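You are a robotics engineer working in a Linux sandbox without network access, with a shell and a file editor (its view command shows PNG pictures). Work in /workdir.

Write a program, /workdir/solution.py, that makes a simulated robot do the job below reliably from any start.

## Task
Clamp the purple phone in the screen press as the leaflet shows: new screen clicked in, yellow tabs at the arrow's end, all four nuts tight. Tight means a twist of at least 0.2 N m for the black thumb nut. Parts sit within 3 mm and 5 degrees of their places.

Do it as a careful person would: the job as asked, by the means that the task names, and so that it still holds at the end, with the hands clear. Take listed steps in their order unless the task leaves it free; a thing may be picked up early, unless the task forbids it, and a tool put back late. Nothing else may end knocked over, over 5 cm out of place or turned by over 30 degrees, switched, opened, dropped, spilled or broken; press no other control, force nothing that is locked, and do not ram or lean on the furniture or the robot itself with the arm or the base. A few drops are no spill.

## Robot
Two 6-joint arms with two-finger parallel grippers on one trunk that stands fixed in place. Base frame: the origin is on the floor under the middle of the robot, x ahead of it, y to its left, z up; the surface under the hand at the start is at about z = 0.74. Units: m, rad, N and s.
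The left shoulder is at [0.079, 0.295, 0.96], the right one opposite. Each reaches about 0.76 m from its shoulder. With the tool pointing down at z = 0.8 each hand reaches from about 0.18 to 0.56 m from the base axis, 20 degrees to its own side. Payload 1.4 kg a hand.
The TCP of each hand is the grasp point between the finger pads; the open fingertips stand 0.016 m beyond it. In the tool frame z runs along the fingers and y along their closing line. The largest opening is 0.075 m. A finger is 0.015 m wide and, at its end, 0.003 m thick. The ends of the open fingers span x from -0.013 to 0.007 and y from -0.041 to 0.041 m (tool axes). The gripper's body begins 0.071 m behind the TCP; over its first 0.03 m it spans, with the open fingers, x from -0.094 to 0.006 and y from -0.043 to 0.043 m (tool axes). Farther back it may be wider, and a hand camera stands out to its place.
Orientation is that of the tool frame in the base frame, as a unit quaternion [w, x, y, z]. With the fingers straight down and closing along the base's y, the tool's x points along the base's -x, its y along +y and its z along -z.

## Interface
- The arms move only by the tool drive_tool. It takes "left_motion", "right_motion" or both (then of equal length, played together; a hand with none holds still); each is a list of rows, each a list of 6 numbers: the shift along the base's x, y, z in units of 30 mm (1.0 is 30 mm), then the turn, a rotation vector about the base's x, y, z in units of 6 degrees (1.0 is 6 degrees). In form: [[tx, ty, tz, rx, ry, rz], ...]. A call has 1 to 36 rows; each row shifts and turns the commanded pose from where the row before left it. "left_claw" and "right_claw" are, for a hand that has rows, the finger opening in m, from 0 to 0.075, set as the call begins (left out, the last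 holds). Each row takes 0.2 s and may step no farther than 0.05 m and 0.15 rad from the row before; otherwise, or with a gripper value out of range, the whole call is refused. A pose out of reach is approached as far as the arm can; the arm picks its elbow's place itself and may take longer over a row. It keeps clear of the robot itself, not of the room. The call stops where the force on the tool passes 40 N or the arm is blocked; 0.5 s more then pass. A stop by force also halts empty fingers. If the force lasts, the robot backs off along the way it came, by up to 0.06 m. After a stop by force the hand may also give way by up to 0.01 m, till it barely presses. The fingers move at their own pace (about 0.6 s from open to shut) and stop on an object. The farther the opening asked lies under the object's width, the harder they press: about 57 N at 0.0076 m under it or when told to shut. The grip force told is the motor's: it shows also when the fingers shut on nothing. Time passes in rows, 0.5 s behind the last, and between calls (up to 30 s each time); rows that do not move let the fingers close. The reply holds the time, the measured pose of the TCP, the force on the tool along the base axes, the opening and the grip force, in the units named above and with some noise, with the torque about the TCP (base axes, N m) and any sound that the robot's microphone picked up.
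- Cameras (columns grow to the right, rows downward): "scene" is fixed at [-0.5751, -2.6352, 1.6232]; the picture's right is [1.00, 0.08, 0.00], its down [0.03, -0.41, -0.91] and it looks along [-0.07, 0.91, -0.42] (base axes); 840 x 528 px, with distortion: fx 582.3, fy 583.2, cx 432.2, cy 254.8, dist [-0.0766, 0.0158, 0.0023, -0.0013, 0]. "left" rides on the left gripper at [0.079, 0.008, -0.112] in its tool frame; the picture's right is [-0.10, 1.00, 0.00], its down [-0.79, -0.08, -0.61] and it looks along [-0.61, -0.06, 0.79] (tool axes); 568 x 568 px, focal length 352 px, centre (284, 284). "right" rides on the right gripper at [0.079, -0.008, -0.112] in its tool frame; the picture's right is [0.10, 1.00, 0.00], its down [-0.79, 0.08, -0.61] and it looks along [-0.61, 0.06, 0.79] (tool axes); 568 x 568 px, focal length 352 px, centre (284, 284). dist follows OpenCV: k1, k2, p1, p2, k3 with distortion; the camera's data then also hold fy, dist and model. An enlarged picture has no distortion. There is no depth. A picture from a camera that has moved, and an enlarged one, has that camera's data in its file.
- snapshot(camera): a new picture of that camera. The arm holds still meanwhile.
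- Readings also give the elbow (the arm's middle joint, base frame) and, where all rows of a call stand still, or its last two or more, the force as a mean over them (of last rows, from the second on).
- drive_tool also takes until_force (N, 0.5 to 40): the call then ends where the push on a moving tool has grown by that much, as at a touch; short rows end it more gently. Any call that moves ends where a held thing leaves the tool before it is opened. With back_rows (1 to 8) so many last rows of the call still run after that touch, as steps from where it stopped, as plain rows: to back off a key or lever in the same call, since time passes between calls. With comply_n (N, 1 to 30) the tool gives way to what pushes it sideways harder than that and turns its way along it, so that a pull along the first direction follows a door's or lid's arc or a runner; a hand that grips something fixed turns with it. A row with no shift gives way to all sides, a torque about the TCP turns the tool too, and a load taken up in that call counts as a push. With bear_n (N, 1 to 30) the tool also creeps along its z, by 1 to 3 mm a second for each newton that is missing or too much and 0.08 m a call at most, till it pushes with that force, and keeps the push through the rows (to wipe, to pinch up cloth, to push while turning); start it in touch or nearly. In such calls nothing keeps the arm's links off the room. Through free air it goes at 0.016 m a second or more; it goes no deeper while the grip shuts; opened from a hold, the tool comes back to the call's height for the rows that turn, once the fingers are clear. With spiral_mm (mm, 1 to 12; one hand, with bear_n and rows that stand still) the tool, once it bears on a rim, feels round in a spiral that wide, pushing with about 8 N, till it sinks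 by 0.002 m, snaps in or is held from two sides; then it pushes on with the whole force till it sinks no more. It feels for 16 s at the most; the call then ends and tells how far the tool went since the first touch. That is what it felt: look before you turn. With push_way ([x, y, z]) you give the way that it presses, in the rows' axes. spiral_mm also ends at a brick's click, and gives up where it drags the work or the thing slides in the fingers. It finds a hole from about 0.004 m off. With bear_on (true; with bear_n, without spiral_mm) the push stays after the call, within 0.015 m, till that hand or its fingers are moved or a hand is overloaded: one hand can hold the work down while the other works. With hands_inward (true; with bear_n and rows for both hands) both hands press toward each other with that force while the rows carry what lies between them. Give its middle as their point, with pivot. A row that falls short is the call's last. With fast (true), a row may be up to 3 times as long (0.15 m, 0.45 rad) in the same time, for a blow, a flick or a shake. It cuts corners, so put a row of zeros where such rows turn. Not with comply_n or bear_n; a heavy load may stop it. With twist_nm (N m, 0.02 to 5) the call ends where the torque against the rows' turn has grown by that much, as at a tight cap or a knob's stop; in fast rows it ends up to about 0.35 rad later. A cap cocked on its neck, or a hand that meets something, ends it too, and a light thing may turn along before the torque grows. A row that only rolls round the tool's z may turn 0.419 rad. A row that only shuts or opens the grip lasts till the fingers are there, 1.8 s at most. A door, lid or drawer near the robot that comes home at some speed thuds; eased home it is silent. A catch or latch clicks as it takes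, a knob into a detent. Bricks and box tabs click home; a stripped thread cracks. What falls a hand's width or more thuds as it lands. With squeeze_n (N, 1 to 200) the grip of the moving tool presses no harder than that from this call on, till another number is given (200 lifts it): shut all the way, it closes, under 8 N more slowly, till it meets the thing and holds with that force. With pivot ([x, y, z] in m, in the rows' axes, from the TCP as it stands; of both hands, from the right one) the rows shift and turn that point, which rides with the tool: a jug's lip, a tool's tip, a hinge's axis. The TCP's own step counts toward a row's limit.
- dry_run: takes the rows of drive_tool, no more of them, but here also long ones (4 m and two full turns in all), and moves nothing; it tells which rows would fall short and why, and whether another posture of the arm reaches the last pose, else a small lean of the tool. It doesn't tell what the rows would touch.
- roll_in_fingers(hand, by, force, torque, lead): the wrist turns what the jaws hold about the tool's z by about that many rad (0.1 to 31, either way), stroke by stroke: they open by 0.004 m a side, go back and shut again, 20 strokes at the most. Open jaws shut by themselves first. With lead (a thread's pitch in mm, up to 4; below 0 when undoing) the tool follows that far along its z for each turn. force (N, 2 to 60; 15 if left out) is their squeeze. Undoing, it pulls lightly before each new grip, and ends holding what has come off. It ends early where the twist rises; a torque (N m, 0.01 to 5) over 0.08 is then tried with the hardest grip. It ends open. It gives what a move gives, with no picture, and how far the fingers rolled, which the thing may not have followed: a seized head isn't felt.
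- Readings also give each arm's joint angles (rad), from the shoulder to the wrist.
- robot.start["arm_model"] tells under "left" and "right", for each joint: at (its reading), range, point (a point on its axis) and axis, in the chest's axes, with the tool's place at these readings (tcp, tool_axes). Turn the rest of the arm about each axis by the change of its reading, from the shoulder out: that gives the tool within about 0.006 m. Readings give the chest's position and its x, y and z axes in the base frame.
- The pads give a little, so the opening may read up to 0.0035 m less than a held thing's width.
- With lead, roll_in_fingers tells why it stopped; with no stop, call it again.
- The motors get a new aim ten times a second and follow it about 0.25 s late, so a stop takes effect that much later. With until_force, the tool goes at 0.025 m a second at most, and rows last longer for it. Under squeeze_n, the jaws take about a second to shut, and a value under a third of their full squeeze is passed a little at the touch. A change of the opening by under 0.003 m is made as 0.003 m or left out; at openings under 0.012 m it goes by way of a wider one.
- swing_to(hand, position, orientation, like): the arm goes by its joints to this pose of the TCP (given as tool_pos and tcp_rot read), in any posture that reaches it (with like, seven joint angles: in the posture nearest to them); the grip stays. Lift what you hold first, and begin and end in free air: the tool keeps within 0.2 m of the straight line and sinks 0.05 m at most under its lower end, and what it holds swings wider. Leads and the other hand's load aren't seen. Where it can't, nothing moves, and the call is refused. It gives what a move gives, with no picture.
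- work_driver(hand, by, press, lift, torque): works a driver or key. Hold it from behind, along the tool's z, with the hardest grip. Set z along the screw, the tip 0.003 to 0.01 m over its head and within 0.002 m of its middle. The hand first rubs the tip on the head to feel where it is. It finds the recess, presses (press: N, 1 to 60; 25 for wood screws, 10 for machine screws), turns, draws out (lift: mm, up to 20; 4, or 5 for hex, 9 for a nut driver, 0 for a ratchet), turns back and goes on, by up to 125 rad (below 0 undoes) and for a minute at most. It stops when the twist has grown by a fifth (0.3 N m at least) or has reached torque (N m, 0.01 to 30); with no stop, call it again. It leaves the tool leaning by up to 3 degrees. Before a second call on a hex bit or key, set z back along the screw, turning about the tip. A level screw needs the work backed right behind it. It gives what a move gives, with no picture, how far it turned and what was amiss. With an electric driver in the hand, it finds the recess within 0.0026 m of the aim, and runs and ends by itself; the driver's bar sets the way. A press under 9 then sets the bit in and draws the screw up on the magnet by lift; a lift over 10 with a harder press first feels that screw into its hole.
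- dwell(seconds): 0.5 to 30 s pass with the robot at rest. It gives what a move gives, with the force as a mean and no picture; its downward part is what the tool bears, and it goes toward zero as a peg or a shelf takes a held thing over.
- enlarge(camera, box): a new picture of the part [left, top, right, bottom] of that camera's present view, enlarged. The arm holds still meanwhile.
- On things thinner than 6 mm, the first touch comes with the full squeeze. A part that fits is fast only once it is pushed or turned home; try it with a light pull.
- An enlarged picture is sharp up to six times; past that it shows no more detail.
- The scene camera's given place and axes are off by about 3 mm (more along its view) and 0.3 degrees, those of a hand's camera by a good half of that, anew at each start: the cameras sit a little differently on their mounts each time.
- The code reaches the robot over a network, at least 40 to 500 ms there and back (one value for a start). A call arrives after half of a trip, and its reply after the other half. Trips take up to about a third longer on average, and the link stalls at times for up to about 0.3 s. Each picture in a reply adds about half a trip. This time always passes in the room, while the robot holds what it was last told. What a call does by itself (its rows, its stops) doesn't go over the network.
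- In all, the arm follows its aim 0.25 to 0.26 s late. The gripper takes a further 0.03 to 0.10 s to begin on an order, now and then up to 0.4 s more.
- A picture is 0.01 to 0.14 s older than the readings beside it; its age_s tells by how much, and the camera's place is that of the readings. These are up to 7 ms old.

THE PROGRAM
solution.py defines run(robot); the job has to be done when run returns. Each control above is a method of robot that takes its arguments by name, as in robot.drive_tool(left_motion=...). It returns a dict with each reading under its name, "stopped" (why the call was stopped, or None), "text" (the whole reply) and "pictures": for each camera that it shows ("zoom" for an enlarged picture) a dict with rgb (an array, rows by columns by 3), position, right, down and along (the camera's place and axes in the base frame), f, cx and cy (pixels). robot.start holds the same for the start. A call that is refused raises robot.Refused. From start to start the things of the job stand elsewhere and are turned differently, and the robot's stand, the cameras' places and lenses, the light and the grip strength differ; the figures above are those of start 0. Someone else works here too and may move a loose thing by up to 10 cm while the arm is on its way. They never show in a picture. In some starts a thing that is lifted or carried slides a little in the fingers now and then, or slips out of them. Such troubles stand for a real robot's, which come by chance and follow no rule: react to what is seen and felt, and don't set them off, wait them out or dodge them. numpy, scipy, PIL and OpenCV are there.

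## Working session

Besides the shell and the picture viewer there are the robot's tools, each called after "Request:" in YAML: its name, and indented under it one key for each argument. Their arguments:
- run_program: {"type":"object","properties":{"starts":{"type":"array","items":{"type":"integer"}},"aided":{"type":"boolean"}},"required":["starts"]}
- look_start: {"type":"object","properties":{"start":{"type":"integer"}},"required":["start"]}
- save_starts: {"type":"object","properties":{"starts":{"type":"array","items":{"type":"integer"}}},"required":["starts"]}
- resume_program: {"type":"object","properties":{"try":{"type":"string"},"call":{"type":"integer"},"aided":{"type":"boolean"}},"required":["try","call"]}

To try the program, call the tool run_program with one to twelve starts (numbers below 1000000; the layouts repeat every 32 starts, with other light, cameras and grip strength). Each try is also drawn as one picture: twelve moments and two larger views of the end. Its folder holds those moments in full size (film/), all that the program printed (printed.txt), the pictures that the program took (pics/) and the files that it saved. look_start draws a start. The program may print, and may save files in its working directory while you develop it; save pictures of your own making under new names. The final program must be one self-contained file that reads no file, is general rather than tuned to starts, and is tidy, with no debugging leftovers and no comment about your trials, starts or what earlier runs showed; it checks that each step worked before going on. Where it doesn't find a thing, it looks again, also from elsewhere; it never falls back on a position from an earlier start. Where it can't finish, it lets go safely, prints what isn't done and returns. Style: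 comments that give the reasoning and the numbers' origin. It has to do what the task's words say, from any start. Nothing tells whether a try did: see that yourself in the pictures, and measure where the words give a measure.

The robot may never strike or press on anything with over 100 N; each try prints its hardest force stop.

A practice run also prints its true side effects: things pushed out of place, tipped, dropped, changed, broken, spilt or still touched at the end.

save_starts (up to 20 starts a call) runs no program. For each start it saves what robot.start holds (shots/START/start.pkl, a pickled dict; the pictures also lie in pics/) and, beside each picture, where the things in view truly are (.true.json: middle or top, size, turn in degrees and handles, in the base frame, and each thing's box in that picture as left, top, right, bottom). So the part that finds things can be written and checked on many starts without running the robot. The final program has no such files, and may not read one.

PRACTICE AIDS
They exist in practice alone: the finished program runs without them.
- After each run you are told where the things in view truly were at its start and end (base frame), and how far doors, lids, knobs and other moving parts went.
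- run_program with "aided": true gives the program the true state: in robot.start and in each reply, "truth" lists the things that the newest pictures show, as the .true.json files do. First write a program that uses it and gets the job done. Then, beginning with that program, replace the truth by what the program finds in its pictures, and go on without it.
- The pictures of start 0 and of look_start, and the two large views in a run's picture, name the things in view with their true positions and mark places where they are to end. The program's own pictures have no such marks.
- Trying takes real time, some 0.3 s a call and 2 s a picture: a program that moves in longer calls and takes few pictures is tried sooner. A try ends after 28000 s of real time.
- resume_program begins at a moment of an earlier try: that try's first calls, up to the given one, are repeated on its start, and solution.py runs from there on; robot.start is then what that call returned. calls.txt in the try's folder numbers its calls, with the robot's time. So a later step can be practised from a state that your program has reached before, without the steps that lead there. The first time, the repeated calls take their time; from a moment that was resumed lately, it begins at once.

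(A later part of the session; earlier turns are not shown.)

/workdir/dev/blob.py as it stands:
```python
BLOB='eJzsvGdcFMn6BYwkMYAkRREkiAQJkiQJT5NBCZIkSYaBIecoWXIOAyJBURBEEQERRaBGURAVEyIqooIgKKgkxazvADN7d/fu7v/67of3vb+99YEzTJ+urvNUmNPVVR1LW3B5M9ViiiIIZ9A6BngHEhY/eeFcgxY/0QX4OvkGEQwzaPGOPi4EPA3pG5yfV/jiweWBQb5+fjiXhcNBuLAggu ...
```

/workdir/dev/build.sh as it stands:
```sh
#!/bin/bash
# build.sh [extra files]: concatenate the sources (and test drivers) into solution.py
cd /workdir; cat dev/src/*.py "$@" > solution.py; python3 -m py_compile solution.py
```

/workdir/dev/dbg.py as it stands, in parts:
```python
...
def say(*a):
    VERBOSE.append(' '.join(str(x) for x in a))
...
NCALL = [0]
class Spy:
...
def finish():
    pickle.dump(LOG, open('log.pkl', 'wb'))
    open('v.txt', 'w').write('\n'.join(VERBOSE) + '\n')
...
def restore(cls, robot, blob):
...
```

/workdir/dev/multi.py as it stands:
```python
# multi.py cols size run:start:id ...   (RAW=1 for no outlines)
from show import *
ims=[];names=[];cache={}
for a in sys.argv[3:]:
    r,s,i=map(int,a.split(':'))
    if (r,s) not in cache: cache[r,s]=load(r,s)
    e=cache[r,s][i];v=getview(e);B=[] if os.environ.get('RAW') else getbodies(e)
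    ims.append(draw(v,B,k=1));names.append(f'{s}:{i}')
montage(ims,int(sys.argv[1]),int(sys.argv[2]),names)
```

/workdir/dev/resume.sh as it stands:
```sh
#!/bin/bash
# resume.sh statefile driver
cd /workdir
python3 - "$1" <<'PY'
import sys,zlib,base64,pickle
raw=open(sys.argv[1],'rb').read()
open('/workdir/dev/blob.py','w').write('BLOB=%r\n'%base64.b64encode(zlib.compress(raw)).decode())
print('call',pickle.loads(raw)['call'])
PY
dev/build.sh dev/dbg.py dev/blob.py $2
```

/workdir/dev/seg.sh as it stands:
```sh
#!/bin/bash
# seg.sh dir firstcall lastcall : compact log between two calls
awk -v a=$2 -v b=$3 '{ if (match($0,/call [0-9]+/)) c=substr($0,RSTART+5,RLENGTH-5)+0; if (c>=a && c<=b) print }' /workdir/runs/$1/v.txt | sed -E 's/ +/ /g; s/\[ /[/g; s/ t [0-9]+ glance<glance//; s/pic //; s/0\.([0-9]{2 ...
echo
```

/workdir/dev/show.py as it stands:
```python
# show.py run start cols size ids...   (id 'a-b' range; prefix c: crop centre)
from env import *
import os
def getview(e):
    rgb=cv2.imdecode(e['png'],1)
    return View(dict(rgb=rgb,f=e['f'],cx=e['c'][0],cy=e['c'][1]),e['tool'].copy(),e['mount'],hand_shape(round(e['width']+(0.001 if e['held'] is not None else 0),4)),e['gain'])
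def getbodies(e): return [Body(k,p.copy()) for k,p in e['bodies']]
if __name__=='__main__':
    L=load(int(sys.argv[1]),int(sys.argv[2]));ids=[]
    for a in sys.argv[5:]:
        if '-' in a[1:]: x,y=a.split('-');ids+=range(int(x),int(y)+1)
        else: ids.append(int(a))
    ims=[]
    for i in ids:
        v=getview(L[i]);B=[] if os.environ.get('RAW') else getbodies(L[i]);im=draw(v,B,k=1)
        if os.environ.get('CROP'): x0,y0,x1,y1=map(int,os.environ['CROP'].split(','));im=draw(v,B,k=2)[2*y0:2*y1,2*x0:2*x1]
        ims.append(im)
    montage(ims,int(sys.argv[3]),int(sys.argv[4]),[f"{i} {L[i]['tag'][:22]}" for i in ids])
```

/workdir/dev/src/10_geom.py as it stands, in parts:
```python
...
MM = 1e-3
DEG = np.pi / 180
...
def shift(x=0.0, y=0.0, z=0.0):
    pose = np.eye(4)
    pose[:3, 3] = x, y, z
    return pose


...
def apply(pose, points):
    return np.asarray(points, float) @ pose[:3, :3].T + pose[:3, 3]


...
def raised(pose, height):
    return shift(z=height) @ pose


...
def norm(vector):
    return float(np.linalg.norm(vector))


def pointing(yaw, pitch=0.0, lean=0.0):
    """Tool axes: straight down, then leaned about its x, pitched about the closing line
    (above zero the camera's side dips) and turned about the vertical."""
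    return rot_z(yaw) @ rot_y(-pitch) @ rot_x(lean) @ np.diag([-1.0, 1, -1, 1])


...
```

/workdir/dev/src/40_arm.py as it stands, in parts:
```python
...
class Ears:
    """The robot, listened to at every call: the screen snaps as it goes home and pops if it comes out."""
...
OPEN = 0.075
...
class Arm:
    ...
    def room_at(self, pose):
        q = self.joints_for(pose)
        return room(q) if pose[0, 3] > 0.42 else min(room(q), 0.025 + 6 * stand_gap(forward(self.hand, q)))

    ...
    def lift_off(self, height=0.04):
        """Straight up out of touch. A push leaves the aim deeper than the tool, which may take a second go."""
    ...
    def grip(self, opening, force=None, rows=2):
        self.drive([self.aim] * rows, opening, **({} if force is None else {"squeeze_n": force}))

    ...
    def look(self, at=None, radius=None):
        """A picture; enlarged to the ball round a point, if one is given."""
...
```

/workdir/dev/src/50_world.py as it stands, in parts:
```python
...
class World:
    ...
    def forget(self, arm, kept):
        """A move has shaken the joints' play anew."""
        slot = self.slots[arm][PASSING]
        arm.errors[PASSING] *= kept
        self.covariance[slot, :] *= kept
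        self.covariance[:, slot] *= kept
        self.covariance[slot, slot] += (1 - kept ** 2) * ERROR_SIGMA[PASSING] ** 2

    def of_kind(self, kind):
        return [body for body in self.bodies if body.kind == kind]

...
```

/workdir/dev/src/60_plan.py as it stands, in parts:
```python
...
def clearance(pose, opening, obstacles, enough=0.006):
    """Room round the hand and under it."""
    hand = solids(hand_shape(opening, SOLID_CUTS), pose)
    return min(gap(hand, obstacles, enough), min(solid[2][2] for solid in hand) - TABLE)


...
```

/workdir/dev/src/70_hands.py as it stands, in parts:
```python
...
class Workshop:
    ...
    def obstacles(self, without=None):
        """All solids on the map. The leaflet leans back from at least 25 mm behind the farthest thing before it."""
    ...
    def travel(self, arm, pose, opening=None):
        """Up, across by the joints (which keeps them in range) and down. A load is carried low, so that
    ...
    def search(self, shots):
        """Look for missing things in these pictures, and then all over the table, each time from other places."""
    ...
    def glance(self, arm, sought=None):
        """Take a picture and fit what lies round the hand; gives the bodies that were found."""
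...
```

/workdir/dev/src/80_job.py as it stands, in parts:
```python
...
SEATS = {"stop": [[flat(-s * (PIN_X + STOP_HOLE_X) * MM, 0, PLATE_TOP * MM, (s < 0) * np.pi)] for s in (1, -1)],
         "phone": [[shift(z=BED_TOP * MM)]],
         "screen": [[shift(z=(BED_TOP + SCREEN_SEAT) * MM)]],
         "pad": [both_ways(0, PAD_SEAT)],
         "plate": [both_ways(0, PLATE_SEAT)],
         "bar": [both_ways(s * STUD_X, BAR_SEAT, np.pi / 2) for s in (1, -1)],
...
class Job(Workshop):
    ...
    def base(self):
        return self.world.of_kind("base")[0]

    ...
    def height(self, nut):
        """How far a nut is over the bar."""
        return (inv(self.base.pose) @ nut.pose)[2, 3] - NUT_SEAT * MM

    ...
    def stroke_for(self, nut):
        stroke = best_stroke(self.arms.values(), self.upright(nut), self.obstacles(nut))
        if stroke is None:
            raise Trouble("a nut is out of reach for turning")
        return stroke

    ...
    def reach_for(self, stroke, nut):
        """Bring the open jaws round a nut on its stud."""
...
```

Request:
resume_program:
  try: "055_start11"
  call: 557
  aided: true

```text
start 11: the program ran to its end; ended at 1245 s after 14 calls; force stops 0; side effects: press nut is still touched; picture: runs/058_start11/film.png
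truly, at the start (base frame, m): screen press base middle [0.533, 0.212, 0.775], turned 88.0 degrees; purple phone middle [0.341, 0.445, 0.756], turned -82.0 degrees; yellow cushion pad middle [0.519, 0.471, 0.756], turned -82.0 degrees; pressure plate middle [0.558, -0.105, 0.757], turned -89.0 degrees; blue end stop middle [0.384, 0.174, 0.753], turned 175.0 degrees; red clamp bar middle [0.484, -0.107, 0.757], turned -89.0 degrees; blue end stop middle [0.303, 0.226, 0.753], turned -102.0 degrees; red clamp bar middle [0.429, -0.109, 0.757], turned -89.0 degrees; new black screen middle [0.43, 0.458, 0.753], turned -82.0 degrees; black thumb nut middle [0.469, 0.073, 0.748], turned 170.0 degrees; black thumb nut middle [0.308, 0.059, 0.748], turned -165.0 degrees; black thumb nut middle [0.362, -0.109, 0.753], turned 71.0 degrees; phone rest middle [0.43, 0.458, 0.746], turned -82.0 degrees; screw stand middle [0.538, -0.54, 0.746], turned -90.0 degrees; knurled thumb screw middle [0.458, -0.685, 0.783], turned -90.0 degrees; yellow rear shell middle [0.458, -0.74, 0.771], turned -90.0 degrees
truly, at the end (base frame, m): screen press base middle [0.533, 0.212, 0.775], turned 88.0 degrees; purple phone middle [0.532, 0.212, 0.766], turned 87.0 degrees; yellow cushion pad middle [0.534, 0.212, 0.775], turned -92.0 degrees; pressure plate middle [0.533, 0.213, 0.784], turned -92.0 degrees; blue end stop middle [0.535, 0.281, 0.769], turned 88.0 degrees; red clamp bar middle [0.535, 0.248, 0.794], turned -2.0 degrees; blue end stop middle [0.53, 0.143, 0.769], turned -91.0 degrees; red clamp bar middle [0.531, 0.177, 0.794], turned -2.0 degrees; new black screen middle [0.532, 0.212, 0.769], turned 87.0 degrees; black thumb nut middle [0.58, 0.246, 0.813], turned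 -88.0 degrees; black thumb nut middle [0.578, 0.174, 0.813], turned 74.0 degrees; black thumb nut middle [0.488, 0.25, 0.807], turned 88.0 degrees; black thumb nut middle [0.486, 0.178, 0.813], turned 140.0 degrees; leaflet middle [0.751, 0.146, 0.873], turned -88.0 degrees; clamp rest middle [0.469, -0.108, 0.746], turned -89.0 degrees; phone rest middle [0.43, 0.458, 0.746], turned -82.0 degrees
start [0.5841, 0.1633, 0.8318] [ 5.5 -2.   0.4] 0.0388 None [([0.578, 0.174, 0.813], 0, 74.0), ([0.578, 0.174, 0.813], 0, 74.0)]
g [0.584, 0.1629, 0.8313] [ 9.4 -2.9 -0.8] 0.0317 None [([0.578, 0.174, 0.813], 0, 74.0), ([0.578, 0.174, 0.813], 0, 74.0)]
g [0.5851, 0.1632, 0.8331] [ 8.1 -3.5  4.1] 0.0251 None [([0.578, 0.174, 0.813], 0, 74.0), ([0.578, 0.174, 0.813], 0, 74.0)]
o [0.5832, 0.1635, 0.8302] [ 8.6 -1.9  1. ] 0.039 None [([0.578, 0.174, 0.813], 0, 74.0), ([0.578, 0.174, 0.813], 0, 74.0)]
g [0.5855, 0.1631, 0.8324] [-11.5   3.7   0. ] 0.0251 None [([0.578, 0.174, 0.813], 0, 74.0), ([0.578, 0.174, 0.813], 0, 74.0)]
```

```bash
cd /workdir; python3 - <<'EOF'
import re
for d in ['055_start2','055_start0','055_start7','055_start30']:
    L=open(f'runs/{d}/v.txt').read().split('\n')
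    i0=max(i for i,l in enumerate(L) if l.startswith('== saved nut'))
    out=[];n=0
    for i,l in enumerate(L[i0:],i0):
        if 'heard' in l:
            c=l.split()[1]; s=l.split('heard: ')[1].split("'")[0]
            nxt=next(x for x in L[i+1:] if 'heard' not in x and 'stopped' not in x).split()
            t=next((x.split()[1] for x in L[i+1:] if x.startswith('turn')),'')
            what=nxt[0]+(nxt[2] if nxt[0]=='grip' else '')
            if nxt[0]=='turn': what+=nxt[1]
            elif what in('grip0.0','settle'): what+='>'+t
            out.append(f'{c}{s[0].upper() if "," not in s else s}@{what}')
    print(d,' '.join(out))
EOF
```

```text
055_start2 804P@turn2 849S@turn0 1001P@settle>0 1004S@grip0.0>0 1042P@settle>0 1045S@grip0.0>0 1085P@settle>0 1087S@settle>0 1088P@settle>0 1090S@grip0.0>0 1195P@settle>0 1199S@grip0.0>0
055_start0 785P@turn2 803S@[pic 812P@grip0.0>3 824S@turn1 1022P@settle>2 1028S@grip0.0>2 1130P@settle>2 1132S@settle>2
055_start7 1069P@turn2 1071S@[pic 1082P@turn1 1092S@settle>0 1109S@turn3 1110P@grip0.039 1178S@grip0.039 1179P@[pic 1224S@grip0.0>2 1225P@turn2 1337S@[pic 1396S@grip0.0>0 1397P@turn0 1418S@grip0.0>2 1419P@turn2 1507S@grip0.0>3 1508P@turn3 1519S@bear 1520P@click 1594S@grip0.0>1 1595P@turn1 1633S@grip0.0>1 1634P@turn1 1694S@grip0.0>3 1695P@turn3 1703S@bear 1704P@click 1818S@grip0.0>3 1819P@turn3 1874S@bear 1875P@click 1895S@grip0.0>0 1896P@turn0 1945S@grip0.0>1 1946P@turn1 1972S@grip0.0>0 1973P@turn0 2007S@grip0.0>3 2008P@turn3 2019S@grip0.0>1 2020P@turn1 2030S@grip0.0>2 2031P@turn2 2042S@bear 2043P@click
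055_start30 1401P@settle>0 1402S@settle>0 1420P@turn1 1421S@grip0.039 1453P@settle>0 1454S@settle>0 1455P@settle>0 1515S@grip0.0>0 1516P@turn0 1609S@settle>0 1611S@settle>0 1612P@settle>0 1614S@turn0 1638P@settle>2 1639S@settle>2 1642P@grip0.039 1655S@grip0.0>3 1677P@settle>2 1679S@settle>2 1704P@settle>0 1706S@settle>0 1710S@settle>0 1711P@settle>0 1712S@grip0.0>0 1734P@settle>2 1737S@grip0.0>2 1738P@turn2 1775S@bear 1791P@turn2 1868S@grip0.0>1 1869P@turn1 1877S@settle>2 1887P@settle>2 1910S@grip0.0>3 1911P@turn3 1954S@grip0.0>3 1955P@turn3 1986S@settle>2 2001P@grip0.0>2 2032S@grip0.0>0 2033P@turn0 2067S@settle>
```

```bash
cd /workdir; cat > dev/t44.py <<'EOF'
import re,sys,glob
for d in sorted(glob.glob('/workdir/runs/0[345]*_start*')):
    try: L=open(d+'/v.txt').read().split('\n')
    except Exception: continue
    order=[];tot={};h0={};hs={};pit=[];marks={}
    for l in L:
        if l.startswith('stroke'): pit.append(re.search(r'pitch (\S+)',l)[1])
        m=re.match(r'turn (\d) h (\S+) sup \S+ tw (\S+) got (\S+) (\w+) Tz (\S+)',l)
        if m:
            n=m[1]
            if n not in order: order.append(n); h0[n]=float(m[2])+float(m[4])/360
            tot[n]=tot.get(n,0)+float(m[4])-(2 if m[5]=='True' else 0)
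            marks.setdefault(m[3],{})[n]=(tot[n],float(m[2]))
    if len(order)<4 or '0.4' not in marks: continue
    print(d[-11:],'pitch',pit[:4],'h0',[round(h0[n],1) for n in order], 'pops',sum(l.count('pop') for l in L if 'heard' in l))
    for tw in ('0.25','0.09','0.28','0.4'):
        if tw in marks: print('    ',tw,[int(marks[tw][n][0]) for n in order],[marks[tw][n][1] for n in order])
EOF
python3 dev/t44.py
```

```text
/038_start1 pitch ['-0', '50', '40', '10'] h0 [5.1, 4.9, 5.4, 4.8] pops 15
     0.25 [1567, 1632, 1846, 1674] [0.29, 0.34, 0.3, 0.3]
     0.4 [2301, 2301, 2222, 2321] [-2.19, -1.62, -1.22, -1.61]
/038_start3 pitch ['10', '-0', '-0', '10'] h0 [5.4, 5.2, 4.8, 5.1] pops 1
     0.25 [1717, 1595, 1591, 1597] [0.24, 0.44, 0.29, 0.38]
     0.4 [2355, 2310, 2314, 2344] [-2.01, -1.64, -2.03, -1.78]
040_start10 pitch ['-0', '-0', '-0', '-0'] h0 [5.1, 5.6, 4.9, 5.0] pops 6
     0.25 [1794, 1991, 1791, 1908] [-0.42, -0.35, -0.49, -0.55]
     0.09 [2132, 2226, 2181, 1987] [-1.51, -1.09, -1.68, -1.0]
     0.28 [2183, 2235, 2240, 1999] [-1.62, -1.05, -1.77, -1.42]
     0.4 [2331, 2275, 2319, 2093] [-1.9, -1.17, -1.95, -1.73]
040_start13 pitch ['40', '-0', '-0', '50'] h0 [5.3, 4.5, 4.8, 4.9] pops 17
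     0.25 [2022, 1593, 1883, 1918] [-0.33, -0.48, -0.52, -0.61]
     0.09 [2181, 2147, 2152, 2186] [-0.85, -2.16, -1.19, -1.33]
     0.28 [2254, 2167, 2200, 2233] [-1.04, -2.29, -1.4, -1.4]
     0.4 [2359, 2276, 2290, 2299] [-1.23, -2.48, -1.68, -1.48]
040_start19 pitch ['30', '-0', '-0', '35'] h0 [5.1, 4.9, 4.4, 4.9] pops 8
     0.25 [2050, 1985, 1749, 1946] [-0.53, -0.54, -0.47, -0.31]
     0.09 [2207, 2143, 2125, 2212] [-1.17, -1.04, -1.32, -1.18]
     0.28 [2215, 2274, 2260, 2272] [-1.17, -1.28, -1.57, -1.31]
     0.4 [2311, 2296, 2307, 2299] [-1.39, -1.41, -1.66, -1.48]
040_start24 pitch ['40', '-0', '10', '10'] h0 [5.3, 5.5, 5.3, 4.8] pops 6
     0.25 [2183, 2104, 1972, 1935] [-0.47, -0.55, -0.51, -0.49]
     0.09 [2260, 2182, 2050, 2147] [-0.93, -1.02, -0.75, -1.06]
     0.28 [2262, 2181, 2153, 2180] [-0.96, -1.17, -1.09, -1.23]
     0.4 [2266, 2193, 2187, 2201] [-0.96, -1.24, -1.16, -1.33]
/040_start4 pitch ['20', '-0', '-0', '10'] h0 [5.0, 5.4, 5.1, 5.1] pops 12
     0.25 [1912, 1964, 1992, 1996] [-0.47, -0.52, -0.51, -0.41]
     0.09 [2115, 2123, 2149, 2223] [-1.34, -1.13, -1.15, -1.19]
     0.28 [2190, 2172, 2232, 2233] [-1.54, -1.19, -1.33, -1.25]
     0.4 [2294, 2280, 2295, 2305] [-1.89, -1.6, -1.47, -1.69]
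/040_start5 pitch ['-0', '10', '-0', '20'] h0 [5.2, 5.0, 4.7, 5.0] pops 1
     0.25 [1975, 1993, 1964, 1956] [-0.57, -0.49, -0.5, -0.52]
     0.09 [2158, 2147, 2244, 2167] [-1.15, -1.08, -1.3, -1.14]
     0.28 [2245, 2276, 2329, 2263] [-1.44, -1.48, -1.6, -1.41]
     0.4 [2321, 2310, 2383, 2316] [-1.69, -1.59, -1.76, -1.51]
043_start15 pitch ['10', '-0', '-0', '-0'] h0 [5.9, 5.3, 5.4, 5.8] pops 12
     0.25 [2188, 1998, 1997, 2396] [-0.55, -0.38, -0.33, -0.49]
     0.09 [2192, 2004, 2060, 2393] [-0.79, -0.45, -0.35, -0.16]
     0.28 [2201, 2133, 2171, 2389] [-1.13, -0.82, -0.87, -0.14]
     0.4 [2215, 2217, 2208, 2391] [-1.15, -0.97, -0.93, -0.2]
043_start21 pitch ['-0', '45', '30', '10'] h0 [5.3, 5.1, 4.5, 5.4] pops 6
     0.25 [1998, 2073, 1531, 1994] [-0.4, -0.52, -0.54, -0.44]
     0.09 [2234, 2151, 2122, 2196] [-0.96, -1.05, -1.1, -0.94]
     0.28 [2260, 2284, 2259, 2280] [-1.1, -1.36, -1.83, -1.18]
     0.4 [2292, 2290, 2289, 2296] [-1.31, -1.35, -2.05, -1.27]
043_start26 pitch ['50', '10', '10', '50'] h0 [5.2, 5.8, 5.6, 5.2] pops 18
     0.25 [2012, 2191, 2287, 1944] [-0.51, -0.3, -0.4, -0.46]
     0.09 [2226, 2222, 2338, 2016] [-0.83, -0.26, -0.42, -0.73]
     0.28 [2263, 2224, 2384, 2019] [-0.96, -0.12, -0.31, -0.7]
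     0.4 [2326, 2258, 2432, 2049] [-1.03, -0.33, -0.42, -0.83]
/043_start8 pitch ['-0', '-0', '-0', '-0'] h0 [4.8, 4.6, 4.3, 4.7] pops 1
     0.25 [1888, 1794, 1756, 1710] [-0.48, -0.32, -0.46, -0.54]
     0.09 [2184, 2208, 2199, 2196] [-1.55, -1.76, -1.83, -1.92]
     0.28 [2277, 2254, 2270, 2292] [-1.79, -1.84, -2.0, -2.18]
     0.4 [2357, 2309, 2356, 2354] [-1.99, -2.11, -2.16, -2.23]
/055_start0 pitch ['45', '-0', '10', '20'] h0 [5.5, 5.3, 5.3, 5.5] pops 4
     0.25 [2073, 1928, 1994, 2238] [-0.52, -0.45, -0.41, -0.33]
     0.09 [2178, 2173, 2197, 2268] [-1.07, -1.08, -1.01, -0.27]
     0.28 [2215, 2215, 2222, 2337] [-1.12, -1.14, -1.0, -0.32]
     0.4 [2308, 2308, 2289, 2423] [-1.26, -1.41, -1.25, -0.47]
/055_start2 pitch ['-0', '10', '-0', '-0'] h0 [5.6, 5.1, 5.2, 5.6] pops 6
     0.25 [1994, 1954, 2111, 2074] [-0.33, -0.52, -0.53, -0.54]
     0.09 [2152, 2113, 2187, 2116] [-0.98, -1.05, -0.76, -0.78]
     0.28 [2253, 2227, 2279, 2239] [-1.27, -1.28, -1.02, -1.14]
     0.4 [2273, 2288, 2322, 2285] [-1.29, -1.38, -1.08, -1.4]
055_start30 pitch ['45', '45', '50', '10'] h0 [5.3, 5.1, 5.1, 5.0] pops 20
     0.25 [2078, 1948, 1881, 1900] [-0.3, -0.53, -0.47, -0.53]
     0.09 [2236, 2184, 1994, 2192] [-1.01, -1.12, -1.02, -1.63]
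     0.28 [2233, 2183, 2153, 2217] [-0.9, -1.06, -1.43, -1.7]
     0.4 [2250, 2200, 2206, 2209] [-1.17, -1.15, -1.65, -1.84]
/055_start6 pitch ['-0', '-0', '-0', '-0'] h0 [5.4, 5.3, 5.5, 5.2] pops 2
     0.25 [2192, 1998, 2191, 2158] [-0.53, -0.33, -0.31, -0.53]
     0.09 [2190, 2124, 2189, 2156] [-0.41, -0.89, -0.4, -0.49]
     0.28 [2234, 2209, 2250, 2209] [-0.5, -1.2, -0.64, -0.73]
     0.4 [2287, 2233, 2275, 2261] [-0.61, -1.24, -0.73, -0.92]
/055_start7 pitch ['45', '10', '35', '50'] h0 [5.2, 5.5, 5.3, 5.3] pops 22
     0.25 [1978, 1991, 2077, 1960] [-0.51, -0.39, -0.35, -0.39]
     0.09 [2179, 2230, 2220, 2038] [-1.0, -0.91, -0.73, -0.81]
     0.28 [2226, 2233, 2307, 2038] [-0.99, -0.96, -0.82, -0.95]
     0.4 [2553, 2213, 2508, 2088] [-1.09, -1.02, -0.74, -1.25]
/055_start9 pitch ['-0', '-0', '-0', '-0'] h0 [5.0, 5.3, 5.1, 5.0] pops 1
     0.25 [1971, 2113, 1990, 1991] [-0.53, -0.55, -0.38, -0.39]
     0.09 [2159, 2234, 2226, 2148] [-1.36, -0.92, -0.89, -0.95]
     0.28 [2251, 2294, 2280, 2287] [-1.65, -0.88, -0.95, -1.32]
     0.4 [2270, 2334, 2329, 2317] [-1.65, -1.01, -1.01, -1.43]
```

```bash
cd /workdir; dev/seg.sh 055_start2 996 1006 420 | sed -E 's/; tool [^;]*;/;/'; dev/seg.sh 055_start2 1080 1092 520| sed -E 's/; tool [^;]*;/;/'; dev/seg.sh 055_start7 1385 1425 420| sed -E 's/; tool [^;]*;/;/'; sed -n '996,1006p' runs/055_start2/calls.txt
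```

```text
 [231 call 999]; call 1001 drive_tool stopped ['heard: pop']; settle left [-0.3 0.3 -0.4 0.2 0.1 -0. ] F [2.8 -1.2 -0.1]
[232 call 1003]; call 1004 drive_tool stopped ['heard: snap']; grip left 0.0 -> 0.0244 54.2 F [0.2 0.5 0.3]; call 1005 drive_tool  in row 10 (left hand): the torque grew by the amount asked; the commanded pose is []; turn 0 h -1.28 sup .86 tw .28 got 30 True Tz -0.1 F [3.6 -1.4 1. ]; grip left 0.039 -> 0.0391 0.1 F [0.6 0.

 call 1080 drive_tool  in row 3 (left hand): the torque grew by the amount asked; the commanded pose is n []; turn 3 h -1.29 sup .86 tw 0.4 got 4 True Tz -.01 F [3.6 0.5 1.5]; grip left 0.039 -> 0.0386 0.1 F [-0.5 0.2 0.7]
[245 call 1084]; call 1085 drive_tool stopped ['heard: pop']; settle left [-0.5 -0.1 -1. 0.1 -0. -0. ] F [4.1 -1.2 0. ]
[246 call 1086]; call 1087 drive_tool stopped ['heard: snap']; call 1088 drive_tool stopped ['heard: pop']; settle left [-0.2 -0.3 -0.1 0.2 -0. -0.1] F [0.1 -0.2 1.4]; call 1090 drive_tool stopped ['heard: snap']; grip left 0.0 -> 0.0246 53.4 F [6.4 -2.2 1.7]; call 1091 drive_tool  in row 15 (left hand): the torque grew by the amount asked; the commanded pose is []; turn 0 h -1.41 sup .89 tw 0.4 got 43 True Tz -.11 F [

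 [263 call 1387]; settle left [0.5 0. 0.2 0.1 -0. 0.1] F [-1.8 1.8 -0.2]
[264 call 1395]; call 1396 drive_tool stopped ['heard: snap']; grip left 0.0 -> 0.0249 49.7 F [8.2 -5. -0.2]; call 1397 drive_tool  in row 18 (left hand): the torque grew by the amount asked; the commanded pose is ['heard: pop']; turn 0 h -1.13 sup .94 tw 0.4 got 57 True Tz -.01 F [3.7 -1.4 1. ]; grip left 0.039 -> 0.0389 0.0 F [1
[265 call 1402]; settle left [0.5 -0.1 -0.1 0.1 -0.2 -0.1] F [3.5 -0.9 -0.3]
[266 call 1407]; grip left 0.0 -> 0.0246 50.4 F [2.1 0.2 0.6]; call 1409 drive_tool  in row 3 (left hand): the torque grew by the amount asked; the commanded pose is n []; turn 1 h -.92 sup .77 tw 0.4 got 1 True Tz -.13 F [4.4 -1.5 1.6]; grip left 0.039 -> 0.0385 0.0 F [2.1 -0.7 0.6]
[267 call 1414]; settle left [0.2 0.4 -0.1 -0.1 -0.2 0.1] F [-3.4 3.5 -1.3]
[268 call 1417]; call 1418 drive_tool stopped ['heard: snap']; grip left 0.0 -> 0.0246 50.1 F [-1.6 1. 2.4]; call 1419 drive_tool  in row 18 (left hand): the torque grew by the amount asked; the commanded pose is ['heard: pop']; turn 2 h -.91 sup .97 tw 0.4 got 54 True Tz -.14 F [-2.3 1.1 -0.9]; grip left 0.039 -> 0.0394 0.
[269 call 1423]; settle left [-0.2 -0.1 -0.6 0.2 0.3 -0.1] F [7.9 -4.7 -1.4]; 

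996 2370.8 s drive_tool
997 2372.6 s drive_tool
998 2375.0 s drive_tool
999 2375.1 s snapshot
1000 2378.8 s drive_tool
1001 2381.7 s drive_tool
1002 2384.5 s drive_tool
1003 2384.6 s snapshot
1004 2386.5 s drive_tool
1005 2391.4 s drive_tool
1006 2392.8 s drive_tool
```

```bash
cd /workdir; cat > dev/d13.py <<'EOF'
def setup(robot, h=-1.0):
    st = robot.start
    w = restore(Job, Ears(Spy(robot)), BLOB); NCALL[0] = 0
    for a in w.arms.values(): a.reply = st; a.aim = a.reading; w.world.forget(a, 0.0)
    for n in w.world.of_kind('nut'): n.pose = raised(n.pose, h * MM - w.height(n))
    w.parked = {'right'}
    nuts = [min(w.world.of_kind("nut"), key=lambda nut: norm((nut.pose - w.base.pose @ poses[0])[:2, 3])) for poses in SEATS["nut"]]
    return w, nuts
def run(robot):
    w, nuts = setup(robot)
    try:
        arm = w.arms['left']
        for k in range(2): w.robot.dwell(seconds=15); say('dwelt')
        # side views
        for heading, pitch in ((-0.6, 75), (0.0, 70), (-1.2, 70)):
            point = apply(w.base.pose, [0, 0, 0.03])
            eye = arm.mount @ shift(0, -0.3 * 0.22, 0.95 * 0.22)
            for p in (pitch, pitch - 10, pitch - 20):
                pose = shift(*point) @ pointing(heading, p * DEG) @ shift(*-eye[:3, 3])
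                say('room', heading, p, arm.room_at(pose), pose[:3, 3] / MM, clearance(pose, OPEN, w.obstacles(), 0.05))
                if arm.room_at(pose) > 0.03 and clearance(pose, OPEN, w.obstacles(), 0.05) > 0.02:
                    w.travel(arm, pose, OPEN); w.glance(arm); arm.look(point, 0.07); break
        strokes = {n: w.stroke_for(n) for n in nuts}
        for n in nuts:
            say('NUT', nuts.index(n))
            w.reach_for(strokes[n], n)
            w.robot.dwell(seconds=5); say('dwelt near')
            arm.grip(0.0, 57, rows=1)
            w.robot.dwell(seconds=8); say('dwelt gripped')
            arm.grip(0.039, rows=1)
            w.robot.dwell(seconds=5); say('dwelt open')
            arm.lift_off(0.03)
    except Exception:
        say(traceback.format_exc())
    finish()
EOF
dev/resume.sh runs/055_start7/nut.state dev/d13.py
```

```text
call 495
```

Request:
resume_program:
  try: "055_start7"
  call: 2044
  aided: true

```text
start 7: the program ran to its end; ended at 5616 s after 53 calls; force stops 0; side effects: none; picture: runs/059_start7/film.png
truly, at the start (base frame, m): screen press base middle [0.563, 0.097, 0.775], turned -77.0 degrees; purple phone middle [0.405, 0.348, 0.756], turned -69.0 degrees; yellow cushion pad middle [0.573, 0.413, 0.756], turned -69.0 degrees; pressure plate middle [0.593, -0.18, 0.757], turned -90.0 degrees; blue end stop middle [0.414, 0.12, 0.753], turned 48.0 degrees; red clamp bar middle [0.518, -0.18, 0.757], turned -90.0 degrees; blue end stop middle [0.386, 0.012, 0.753], turned -14.0 degrees; red clamp bar middle [0.463, -0.18, 0.757], turned -90.0 degrees; new black screen middle [0.489, 0.38, 0.753], turned -69.0 degrees; black thumb nut middle [0.32, -0.1, 0.748], turned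 -151.0 degrees; black thumb nut middle [0.331, -0.157, 0.748], turned 20.0 degrees; black thumb nut middle [0.332, -0.218, 0.748], turned -26.0 degrees; black thumb nut middle [0.522, -0.317, 0.748], turned 151.0 degrees; clamp rest middle [0.503, -0.18, 0.746], turned -90.0 degrees; phone rest middle [0.489, 0.38, 0.746], turned -69.0 degrees
truly, at the end (base frame, m): screen press base middle [0.563, 0.097, 0.775], turned -77.0 degrees; pressure plate middle [0.563, 0.098, 0.783], turned -78.0 degrees; blue end stop middle [0.548, 0.164, 0.769], turned 103.0 degrees; red clamp bar middle [0.571, 0.063, 0.793], turned -167.0 degrees; blue end stop middle [0.578, 0.03, 0.769], turned -78.0 degrees; red clamp bar middle [0.555, 0.132, 0.793], turned 13.0 degrees; black thumb nut middle [0.616, 0.072, 0.807], turned -16.0 degrees; black thumb nut middle [0.6, 0.142, 0.807], turned -126.0 degrees; black thumb nut middle [0.51, 0.122, 0.807], turned 68.0 degrees; leaflet middle [0.807, 0.113, 0.873], turned -95.0 degrees; phone rest middle [0.489, 0.38, 0.746], turned -69.0 degrees; clamp rest middle [0.503, -0.18, 0.746], turned -90.0 degrees; screw stand middle [0.588, -0.64, 0.746], turned -90.0 degrees
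```

```bash
cd /workdir; cut -c1-170 runs/059_start7/v.txt | grep -v "^ *tool"; RAW=1 python3 dev/multi.py 3 520 59:7:1 59:7:3 59:7:5
```

```text
dwelt
dwelt
room -0.6 75 0.09032644109268806 [475.9 148.9 795.9] -0.026941310377392225
room -0.6 65 0.563877476605017 [480.8 145.6 811.8] 0.016396774378306778
room -0.6 55 0.7986008560115221 [487.8 140.7 826.5] 0.015459921367573293
room 0.0 70 0.4697130999429311 [461.4  96.  804. ] -0.005407235114918585
room 0.0 60 0.792268848148876 [468.7  96.  819.4] 0.009529550932902087
room 0.0 50 0.9866987332720796 [478.6  96.  833.2] 0.008407968078129963
room -1.2 70 0.41826733987551146 [520.7 180.5 804. ] -0.005407235114918585
room -1.2 60 0.5830305335402234 [523.4 173.7 819.4] 0.017030962090209045
room -1.2 50 0.754483435109202 [527.  164.6 833.2] 0.016173073785891834
stroke [605.7  69.7 797.3] left yaw -0 pitch 45 lean 0 tip [2.5 0.  6.5] 110
stroke [500.3 120.  797.9] left yaw -0 pitch 10 lean 0 tip [-0.8  0.   5. ] 200
stroke [515.9  49.8 797.8] left yaw -0 pitch 20 lean 0 tip [0.3 0.  5.2] 150
stroke [590.2 140.  797.4] left yaw -0 pitch 45 lean 0 tip [2.5 0.  6.5] 135
NUT 0
  [pic 0 call 5 t 5444 glance<glance]
  settle left [-0.3 -0.4 -0.5  0.1 -0.3 -0.2] F [ 7.1 -5.1 -0.3]
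dwelt near
  call 14 drive_tool stopped  ['heard: snap']
  grip left 0.0 -> 0.0249 50.5 F [-8.3  5.3  0. ]
  call 15 dwell stopped  ['heard: pop']
dwelt gripped
  grip left 0.039 -> 0.0387 0.1 F [-6.4  5.3 -0.1]
dwelt open
NUT 1
  [pic 1 call 21 t 5498 glance<glance]
  settle left [-0.1  0.3 -0.9 -0.1 -0.4 -0.2] F [-3.8  2.   0.4]
dwelt near
  grip left 0.0 -> 0.0244 50.3 F [ 2.2 -0.9  0.1]
dwelt gripped
  grip left 0.039 -> 0.0394 0.1 F [ 1.3 -0.4  1.3]
dwelt open
NUT 2
  [pic 2 call 30 t 5531 glance<glance]
  settle left [-0.2 -0.4 -0.5 -0.2 -0.  -0.2] F [-2.9  2.3 -1.3]
dwelt near
  call 36 drive_tool stopped  ['heard: snap']
  grip left 0.0 -> 0.0246 50.4 F [ 0.5 -0.4  1.2]
  call 37 dwell stopped  ['heard: pop']
dwelt gripped
  grip left 0.039 -> 0.0385 0.1 F [ 4.7 -3.1  0.7]
dwelt open
NUT 3
  [pic 3 call 42 t 5572 glance<glance]
  settle left [-0.2  0.4 -0.8 -0.1  0.2 -0.1] F [ 4.4 -2.7 -0.4]
dwelt near
  grip left 0.0 -> 0.0249 50.1 F [-9.   5.1  0.6]
dwelt gripped
  grip left 0.039 -> 0.0387 0.0 F [ 1.4 -1.3  0.6]
dwelt openTraceback (most recent call last):
  File "/workdir/dev/multi.py", line 7, in <module>
    e=cache[r,s][i];v=getview(e);B=[] if os.environ.get('RAW') else getbodies(e)
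      ~~~~~~~~~~^^^
IndexError: list index out of range
```

View /workdir/dev/v.png

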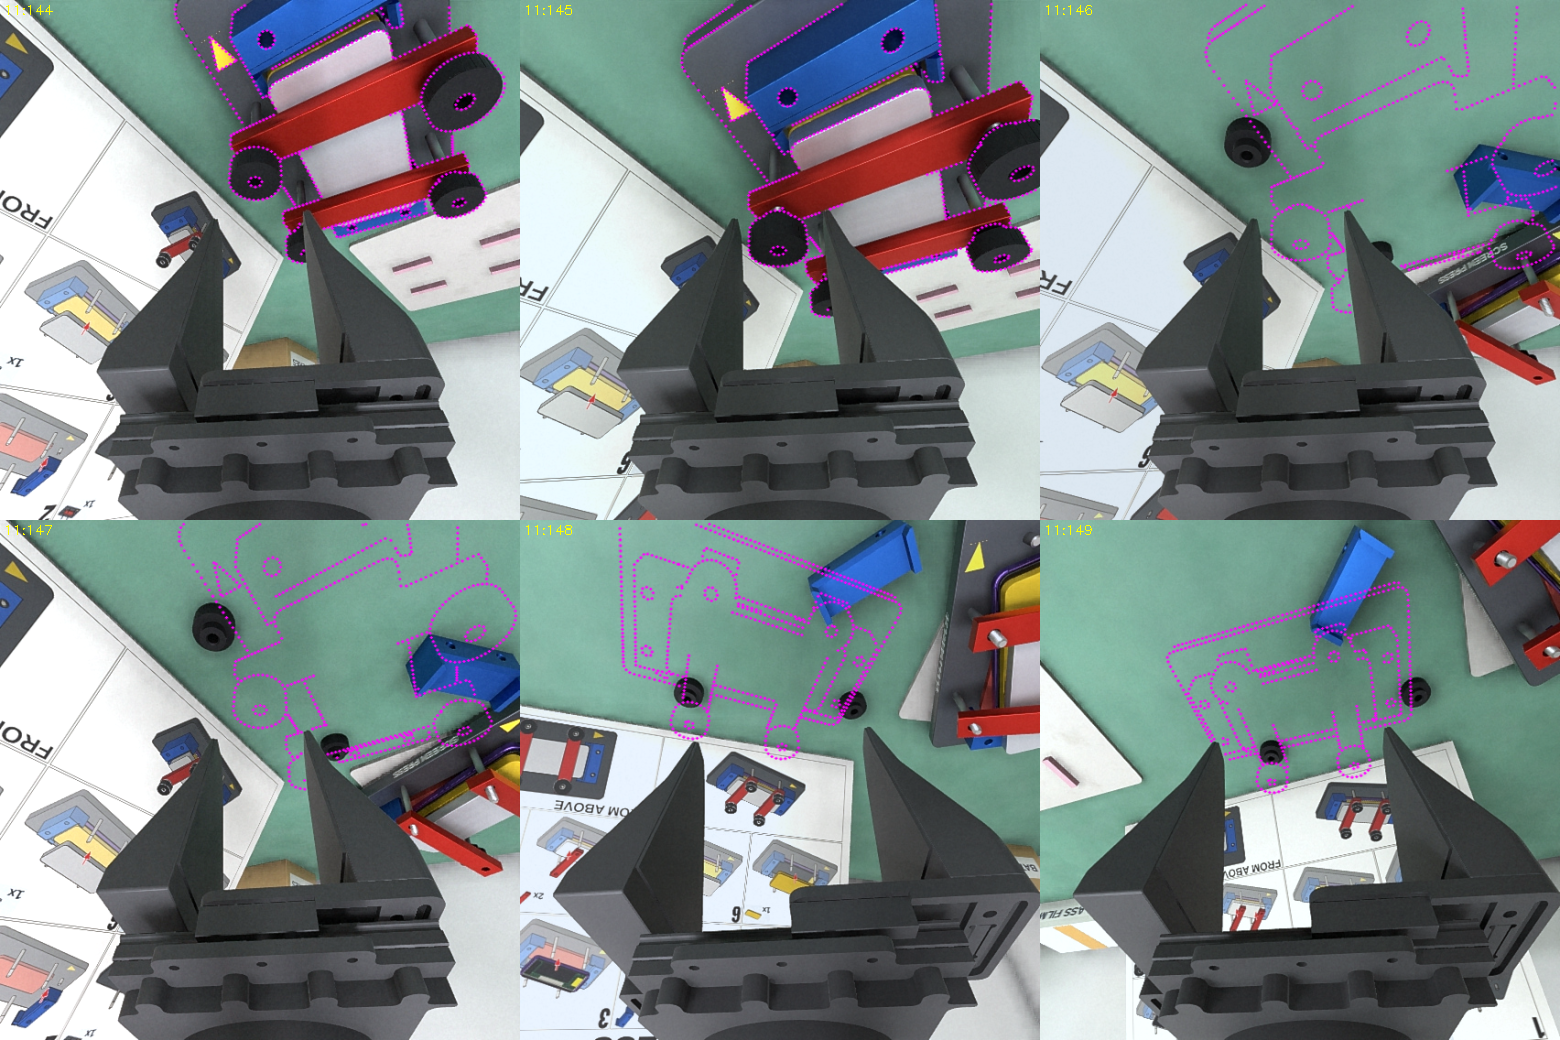

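```bash
cd /workdir; cat runs/*/v.txt | grep -o "heard: [^']*" | sort | uniq -c; python3 - <<'EOF'
import re,glob
from collections import Counter
C=Counter();gaps=Counter()
for d in sorted(glob.glob('/workdir/runs/0[345]*_start*')):
    try: L=open(d+'/v.txt').read().split('\n'); T={int(l.split()[0]):float(l.split()[1]) for l in open(d+'/calls.txt') if l[0].isdigit()}
    except Exception: continue
    ev=[(int(l.split()[1]),l.split('heard: ')[1].split("'")[0]) for l in L if 'heard' in l and ('pop' in l or 'snap' in l)]
    if len(ev)<3: continue
    print(d[-11:],''.join(s[0].upper()+('' if k+1==len(ev) else '-' if ev[k+1][0]-c==1 else '' if ev[k+1][0]-c<6 else ' ') for k,(c,s) in enumerate(ev)))
EOF
```

```text
    165 heard: pop
      1 heard: pop0.09/-0.9 heard: snap0.14/-0.8 0.14/-0.7 0.14/-0.6  [ 7.2 -4.4  3.6] [ 1.2 -1.8 -0.1 -1.9  0.3  0.6]
      1 heard: pop0.18/-1.6 0.15/-1.3 0.20/-1.6 0.33/-2.4 0.00/0.0 stopped in row 5 (left hand): the held thing left the tool; the commanded pose is now the measured one [ 1.4 -0.9  1.6] [  4.4 -18.9  -1.6  -6.5  -0.4   0.1]
    203 heard: snap
      1 heard: thud
/038_start1 S PS P-S-PPS PS P-S-PS-P-S P-S-PSPS P-SP-S P-S-P-S
/038_start3 S P-S
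040_start10 S P S-P S P S-P S P S-P S
040_start13 S P S-P S-P S P-S-P S-P-S PS PS P S PSPS-PS-P-S PS-P-S-PSPS
040_start19 S PS-PS PS P-S PS PS-PS-P-S
040_start24 S P S-P S P-S P S P S-P S
/040_start4 S P-SP S-P S P S P-S PS-PS PS PS-PS PS PS
/040_start5 S P-S
043_start15 S P S-P S-P S-P S-P S-P S-P S P-S P-S P S-P S P-S
043_start21 S P-S P-S P-S PSPS PS
043_start26 S P-SP S-P S-P S-P SP S-P SP S-P SP SP S PS PS-P-S P S-P S P-S P S
/043_start8 S P-S
/055_start0 S P S P S P S PS
/055_start2 S P S PS PS PS-PS PS
055_start30 S P-S P-S P-S-P S-P SS-PS P-SP S PS PSS-P-S PS-P S P S-P S P S-P S-P S P S-P S
/055_start6 S P S-P S
/055_start7 S PS P S S-P S-P S-P S S-P S-P S-P S-P S-P S-P S-P S-P S-P S-P S-P S-P S-P S-P S-P S-P S-P
/055_start9 S P-S
/059_start7 S-P S-P
```

```bash
cd /workdir; sed -n '1092,1094p;1337,1339p;1609,1611p;1706,1710p' runs/055_start7/calls.txt | head -6;  sed -n '1609,1611p;1706,1710p' runs/055_start30/calls.txt; python3 - <<'EOF'
s=open('/workdir/dev/d13.py').read()
s=s[:s.index('def run')]
open('/workdir/dev/setup.py','w').write(s+'''
def side_views(w, arm, headings, pitch=72):
    point = apply(w.base.pose, [0, 0, 0.03])
    for heading in headings:
        best = None
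        for d, p in product((0.30, 0.27, 0.33), (pitch, pitch - 6, pitch - 12, pitch - 20)):
            eye = arm.mount @ shift(0, -0.45 * d, 0.9 * d)
            pose = shift(*point) @ pointing(heading, p * DEG) @ shift(*-eye[:3, 3])
            cam = (pose @ arm.mount)[:3, 3] - point
            el = np.arcsin(cam[2] / norm(cam)) / DEG
            if arm.room_at(pose) > 0.03 and clearance(pose, OPEN, w.obstacles(), 0.05) > 0.012 and (best is None or el < best[0]):
                best = (el, pose)
        say('side', heading, best and best[0])
        if best:
            w.travel(arm, best[1], OPEN); w.glance(arm); arm.look(point, 0.055)
''')
open('/workdir/dev/d13.py','w').write('''
def run(robot):
    w, nuts = setup(robot)
    try:
        arm = w.arms['left']
        r = robot.snapshot(camera='left'); say(list(r.keys()), r['text'])
        side_views(w, arm, (0.25, -0.3, -1.0))
    except Exception:
        say(traceback.format_exc())
    finish()
''')
EOF
dev/resume.sh runs/055_start7/nut.state "dev/setup.py dev/d13.py"
```

```text
1092 3084.0 s drive_tool
1093 3084.5 s snapshot
1094 3086.9 s drive_tool
1337 3697.3 s drive_tool
1338 3697.8 s snapshot
1339 3701.8 s drive_tool
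1609 4332.6 s drive_tool
1610 4333.1 s snapshot
1611 4337.4 s drive_tool
1706 4577.8 s drive_tool
1707 4578.4 s snapshot
1708 4582.7 s drive_tool
1709 4585.9 s drive_tool
1710 4589.1 s drive_tool
call 495
```

Request:
resume_program:
  try: "055_start7"
  call: 2044

```text
start 7: the program ran to its end; ended at 5433 s after 16 calls; force stops 0; side effects: none; picture: runs/060_start7/film.png
truly, at the start (base frame, m): screen press base middle [0.563, 0.097, 0.775], turned -77.0 degrees; purple phone middle [0.405, 0.348, 0.756], turned -69.0 degrees; yellow cushion pad middle [0.573, 0.413, 0.756], turned -69.0 degrees; pressure plate middle [0.593, -0.18, 0.757], turned -90.0 degrees; blue end stop middle [0.414, 0.12, 0.753], turned 48.0 degrees; red clamp bar middle [0.518, -0.18, 0.757], turned -90.0 degrees; blue end stop middle [0.386, 0.012, 0.753], turned -14.0 degrees; red clamp bar middle [0.463, -0.18, 0.757], turned -90.0 degrees; new black screen middle [0.489, 0.38, 0.753], turned -69.0 degrees; black thumb nut middle [0.32, -0.1, 0.748], turned -151.0 degrees; black thumb nut middle [0.331, -0.157, 0.748], turned 20.0 degrees; black thumb nut middle [0.332, -0.218, 0.748], turned -26.0 degrees; black thumb nut middle [0.522, -0.317, 0.748], turned 151.0 degrees; clamp rest middle [0.503, -0.18, 0.746], turned -90.0 degrees; phone rest middle [0.489, 0.38, 0.746], turned -69.0 degrees
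truly, at the end (base frame, m): screen press base middle [0.563, 0.097, 0.775], turned -77.0 degrees; purple phone middle [0.564, 0.097, 0.766], turned -77.0 degrees; yellow cushion pad middle [0.564, 0.099, 0.774], turned -78.0 degrees; pressure plate middle [0.563, 0.098, 0.783], turned -78.0 degrees; blue end stop middle [0.548, 0.164, 0.769], turned 103.0 degrees; red clamp bar middle [0.571, 0.063, 0.793], turned -167.0 degrees; blue end stop middle [0.578, 0.03, 0.769], turned -78.0 degrees; red clamp bar middle [0.555, 0.132, 0.793], turned 12.0 degrees; new black screen middle [0.564, 0.097, 0.769], turned -77.0 degrees; black thumb nut middle [0.616, 0.072, 0.807], turned -23.0 degrees; black thumb nut middle [0.6, 0.142, 0.807], turned -127.0 degrees; black thumb nut middle [0.526, 0.052, 0.807], turned -114.0 degrees; black thumb nut middle [0.51, 0.122, 0.807], turned 67.0 degrees; phone rest middle [0.489, 0.38, 0.746], turned -69.0 degrees; leaflet middle [0.807, 0.113, 0.873], turned -95.0 degrees; clamp rest middle [0.503, -0.18, 0.746], turned -90.0 degrees
```

```bash
cd /workdir; cut -c1-250 runs/060_start7/v.txt | grep -v "^ *tool"; RAW=1 python3 dev/multi.py 2 760 60:7:1 60:7:3
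```

```text
['stopped', 'text', 'taken', 'pictures'] taken
side 0.25 6.862672165947603
  [pic 0 call 4 t 5415 glance<glance]
  [pic 1 call 5 t 5415 side_views<run]
side -0.3 6.862672165947605
  [pic 2 call 9 t 5422 glance<glance]
  [pic 3 call 10 t 5422 side_views<run]
side -1.0 6.862672165947605
  [pic 4 call 14 t 5431 glance<glance]
  [pic 5 call 15 t 5431 side_views<run]
```

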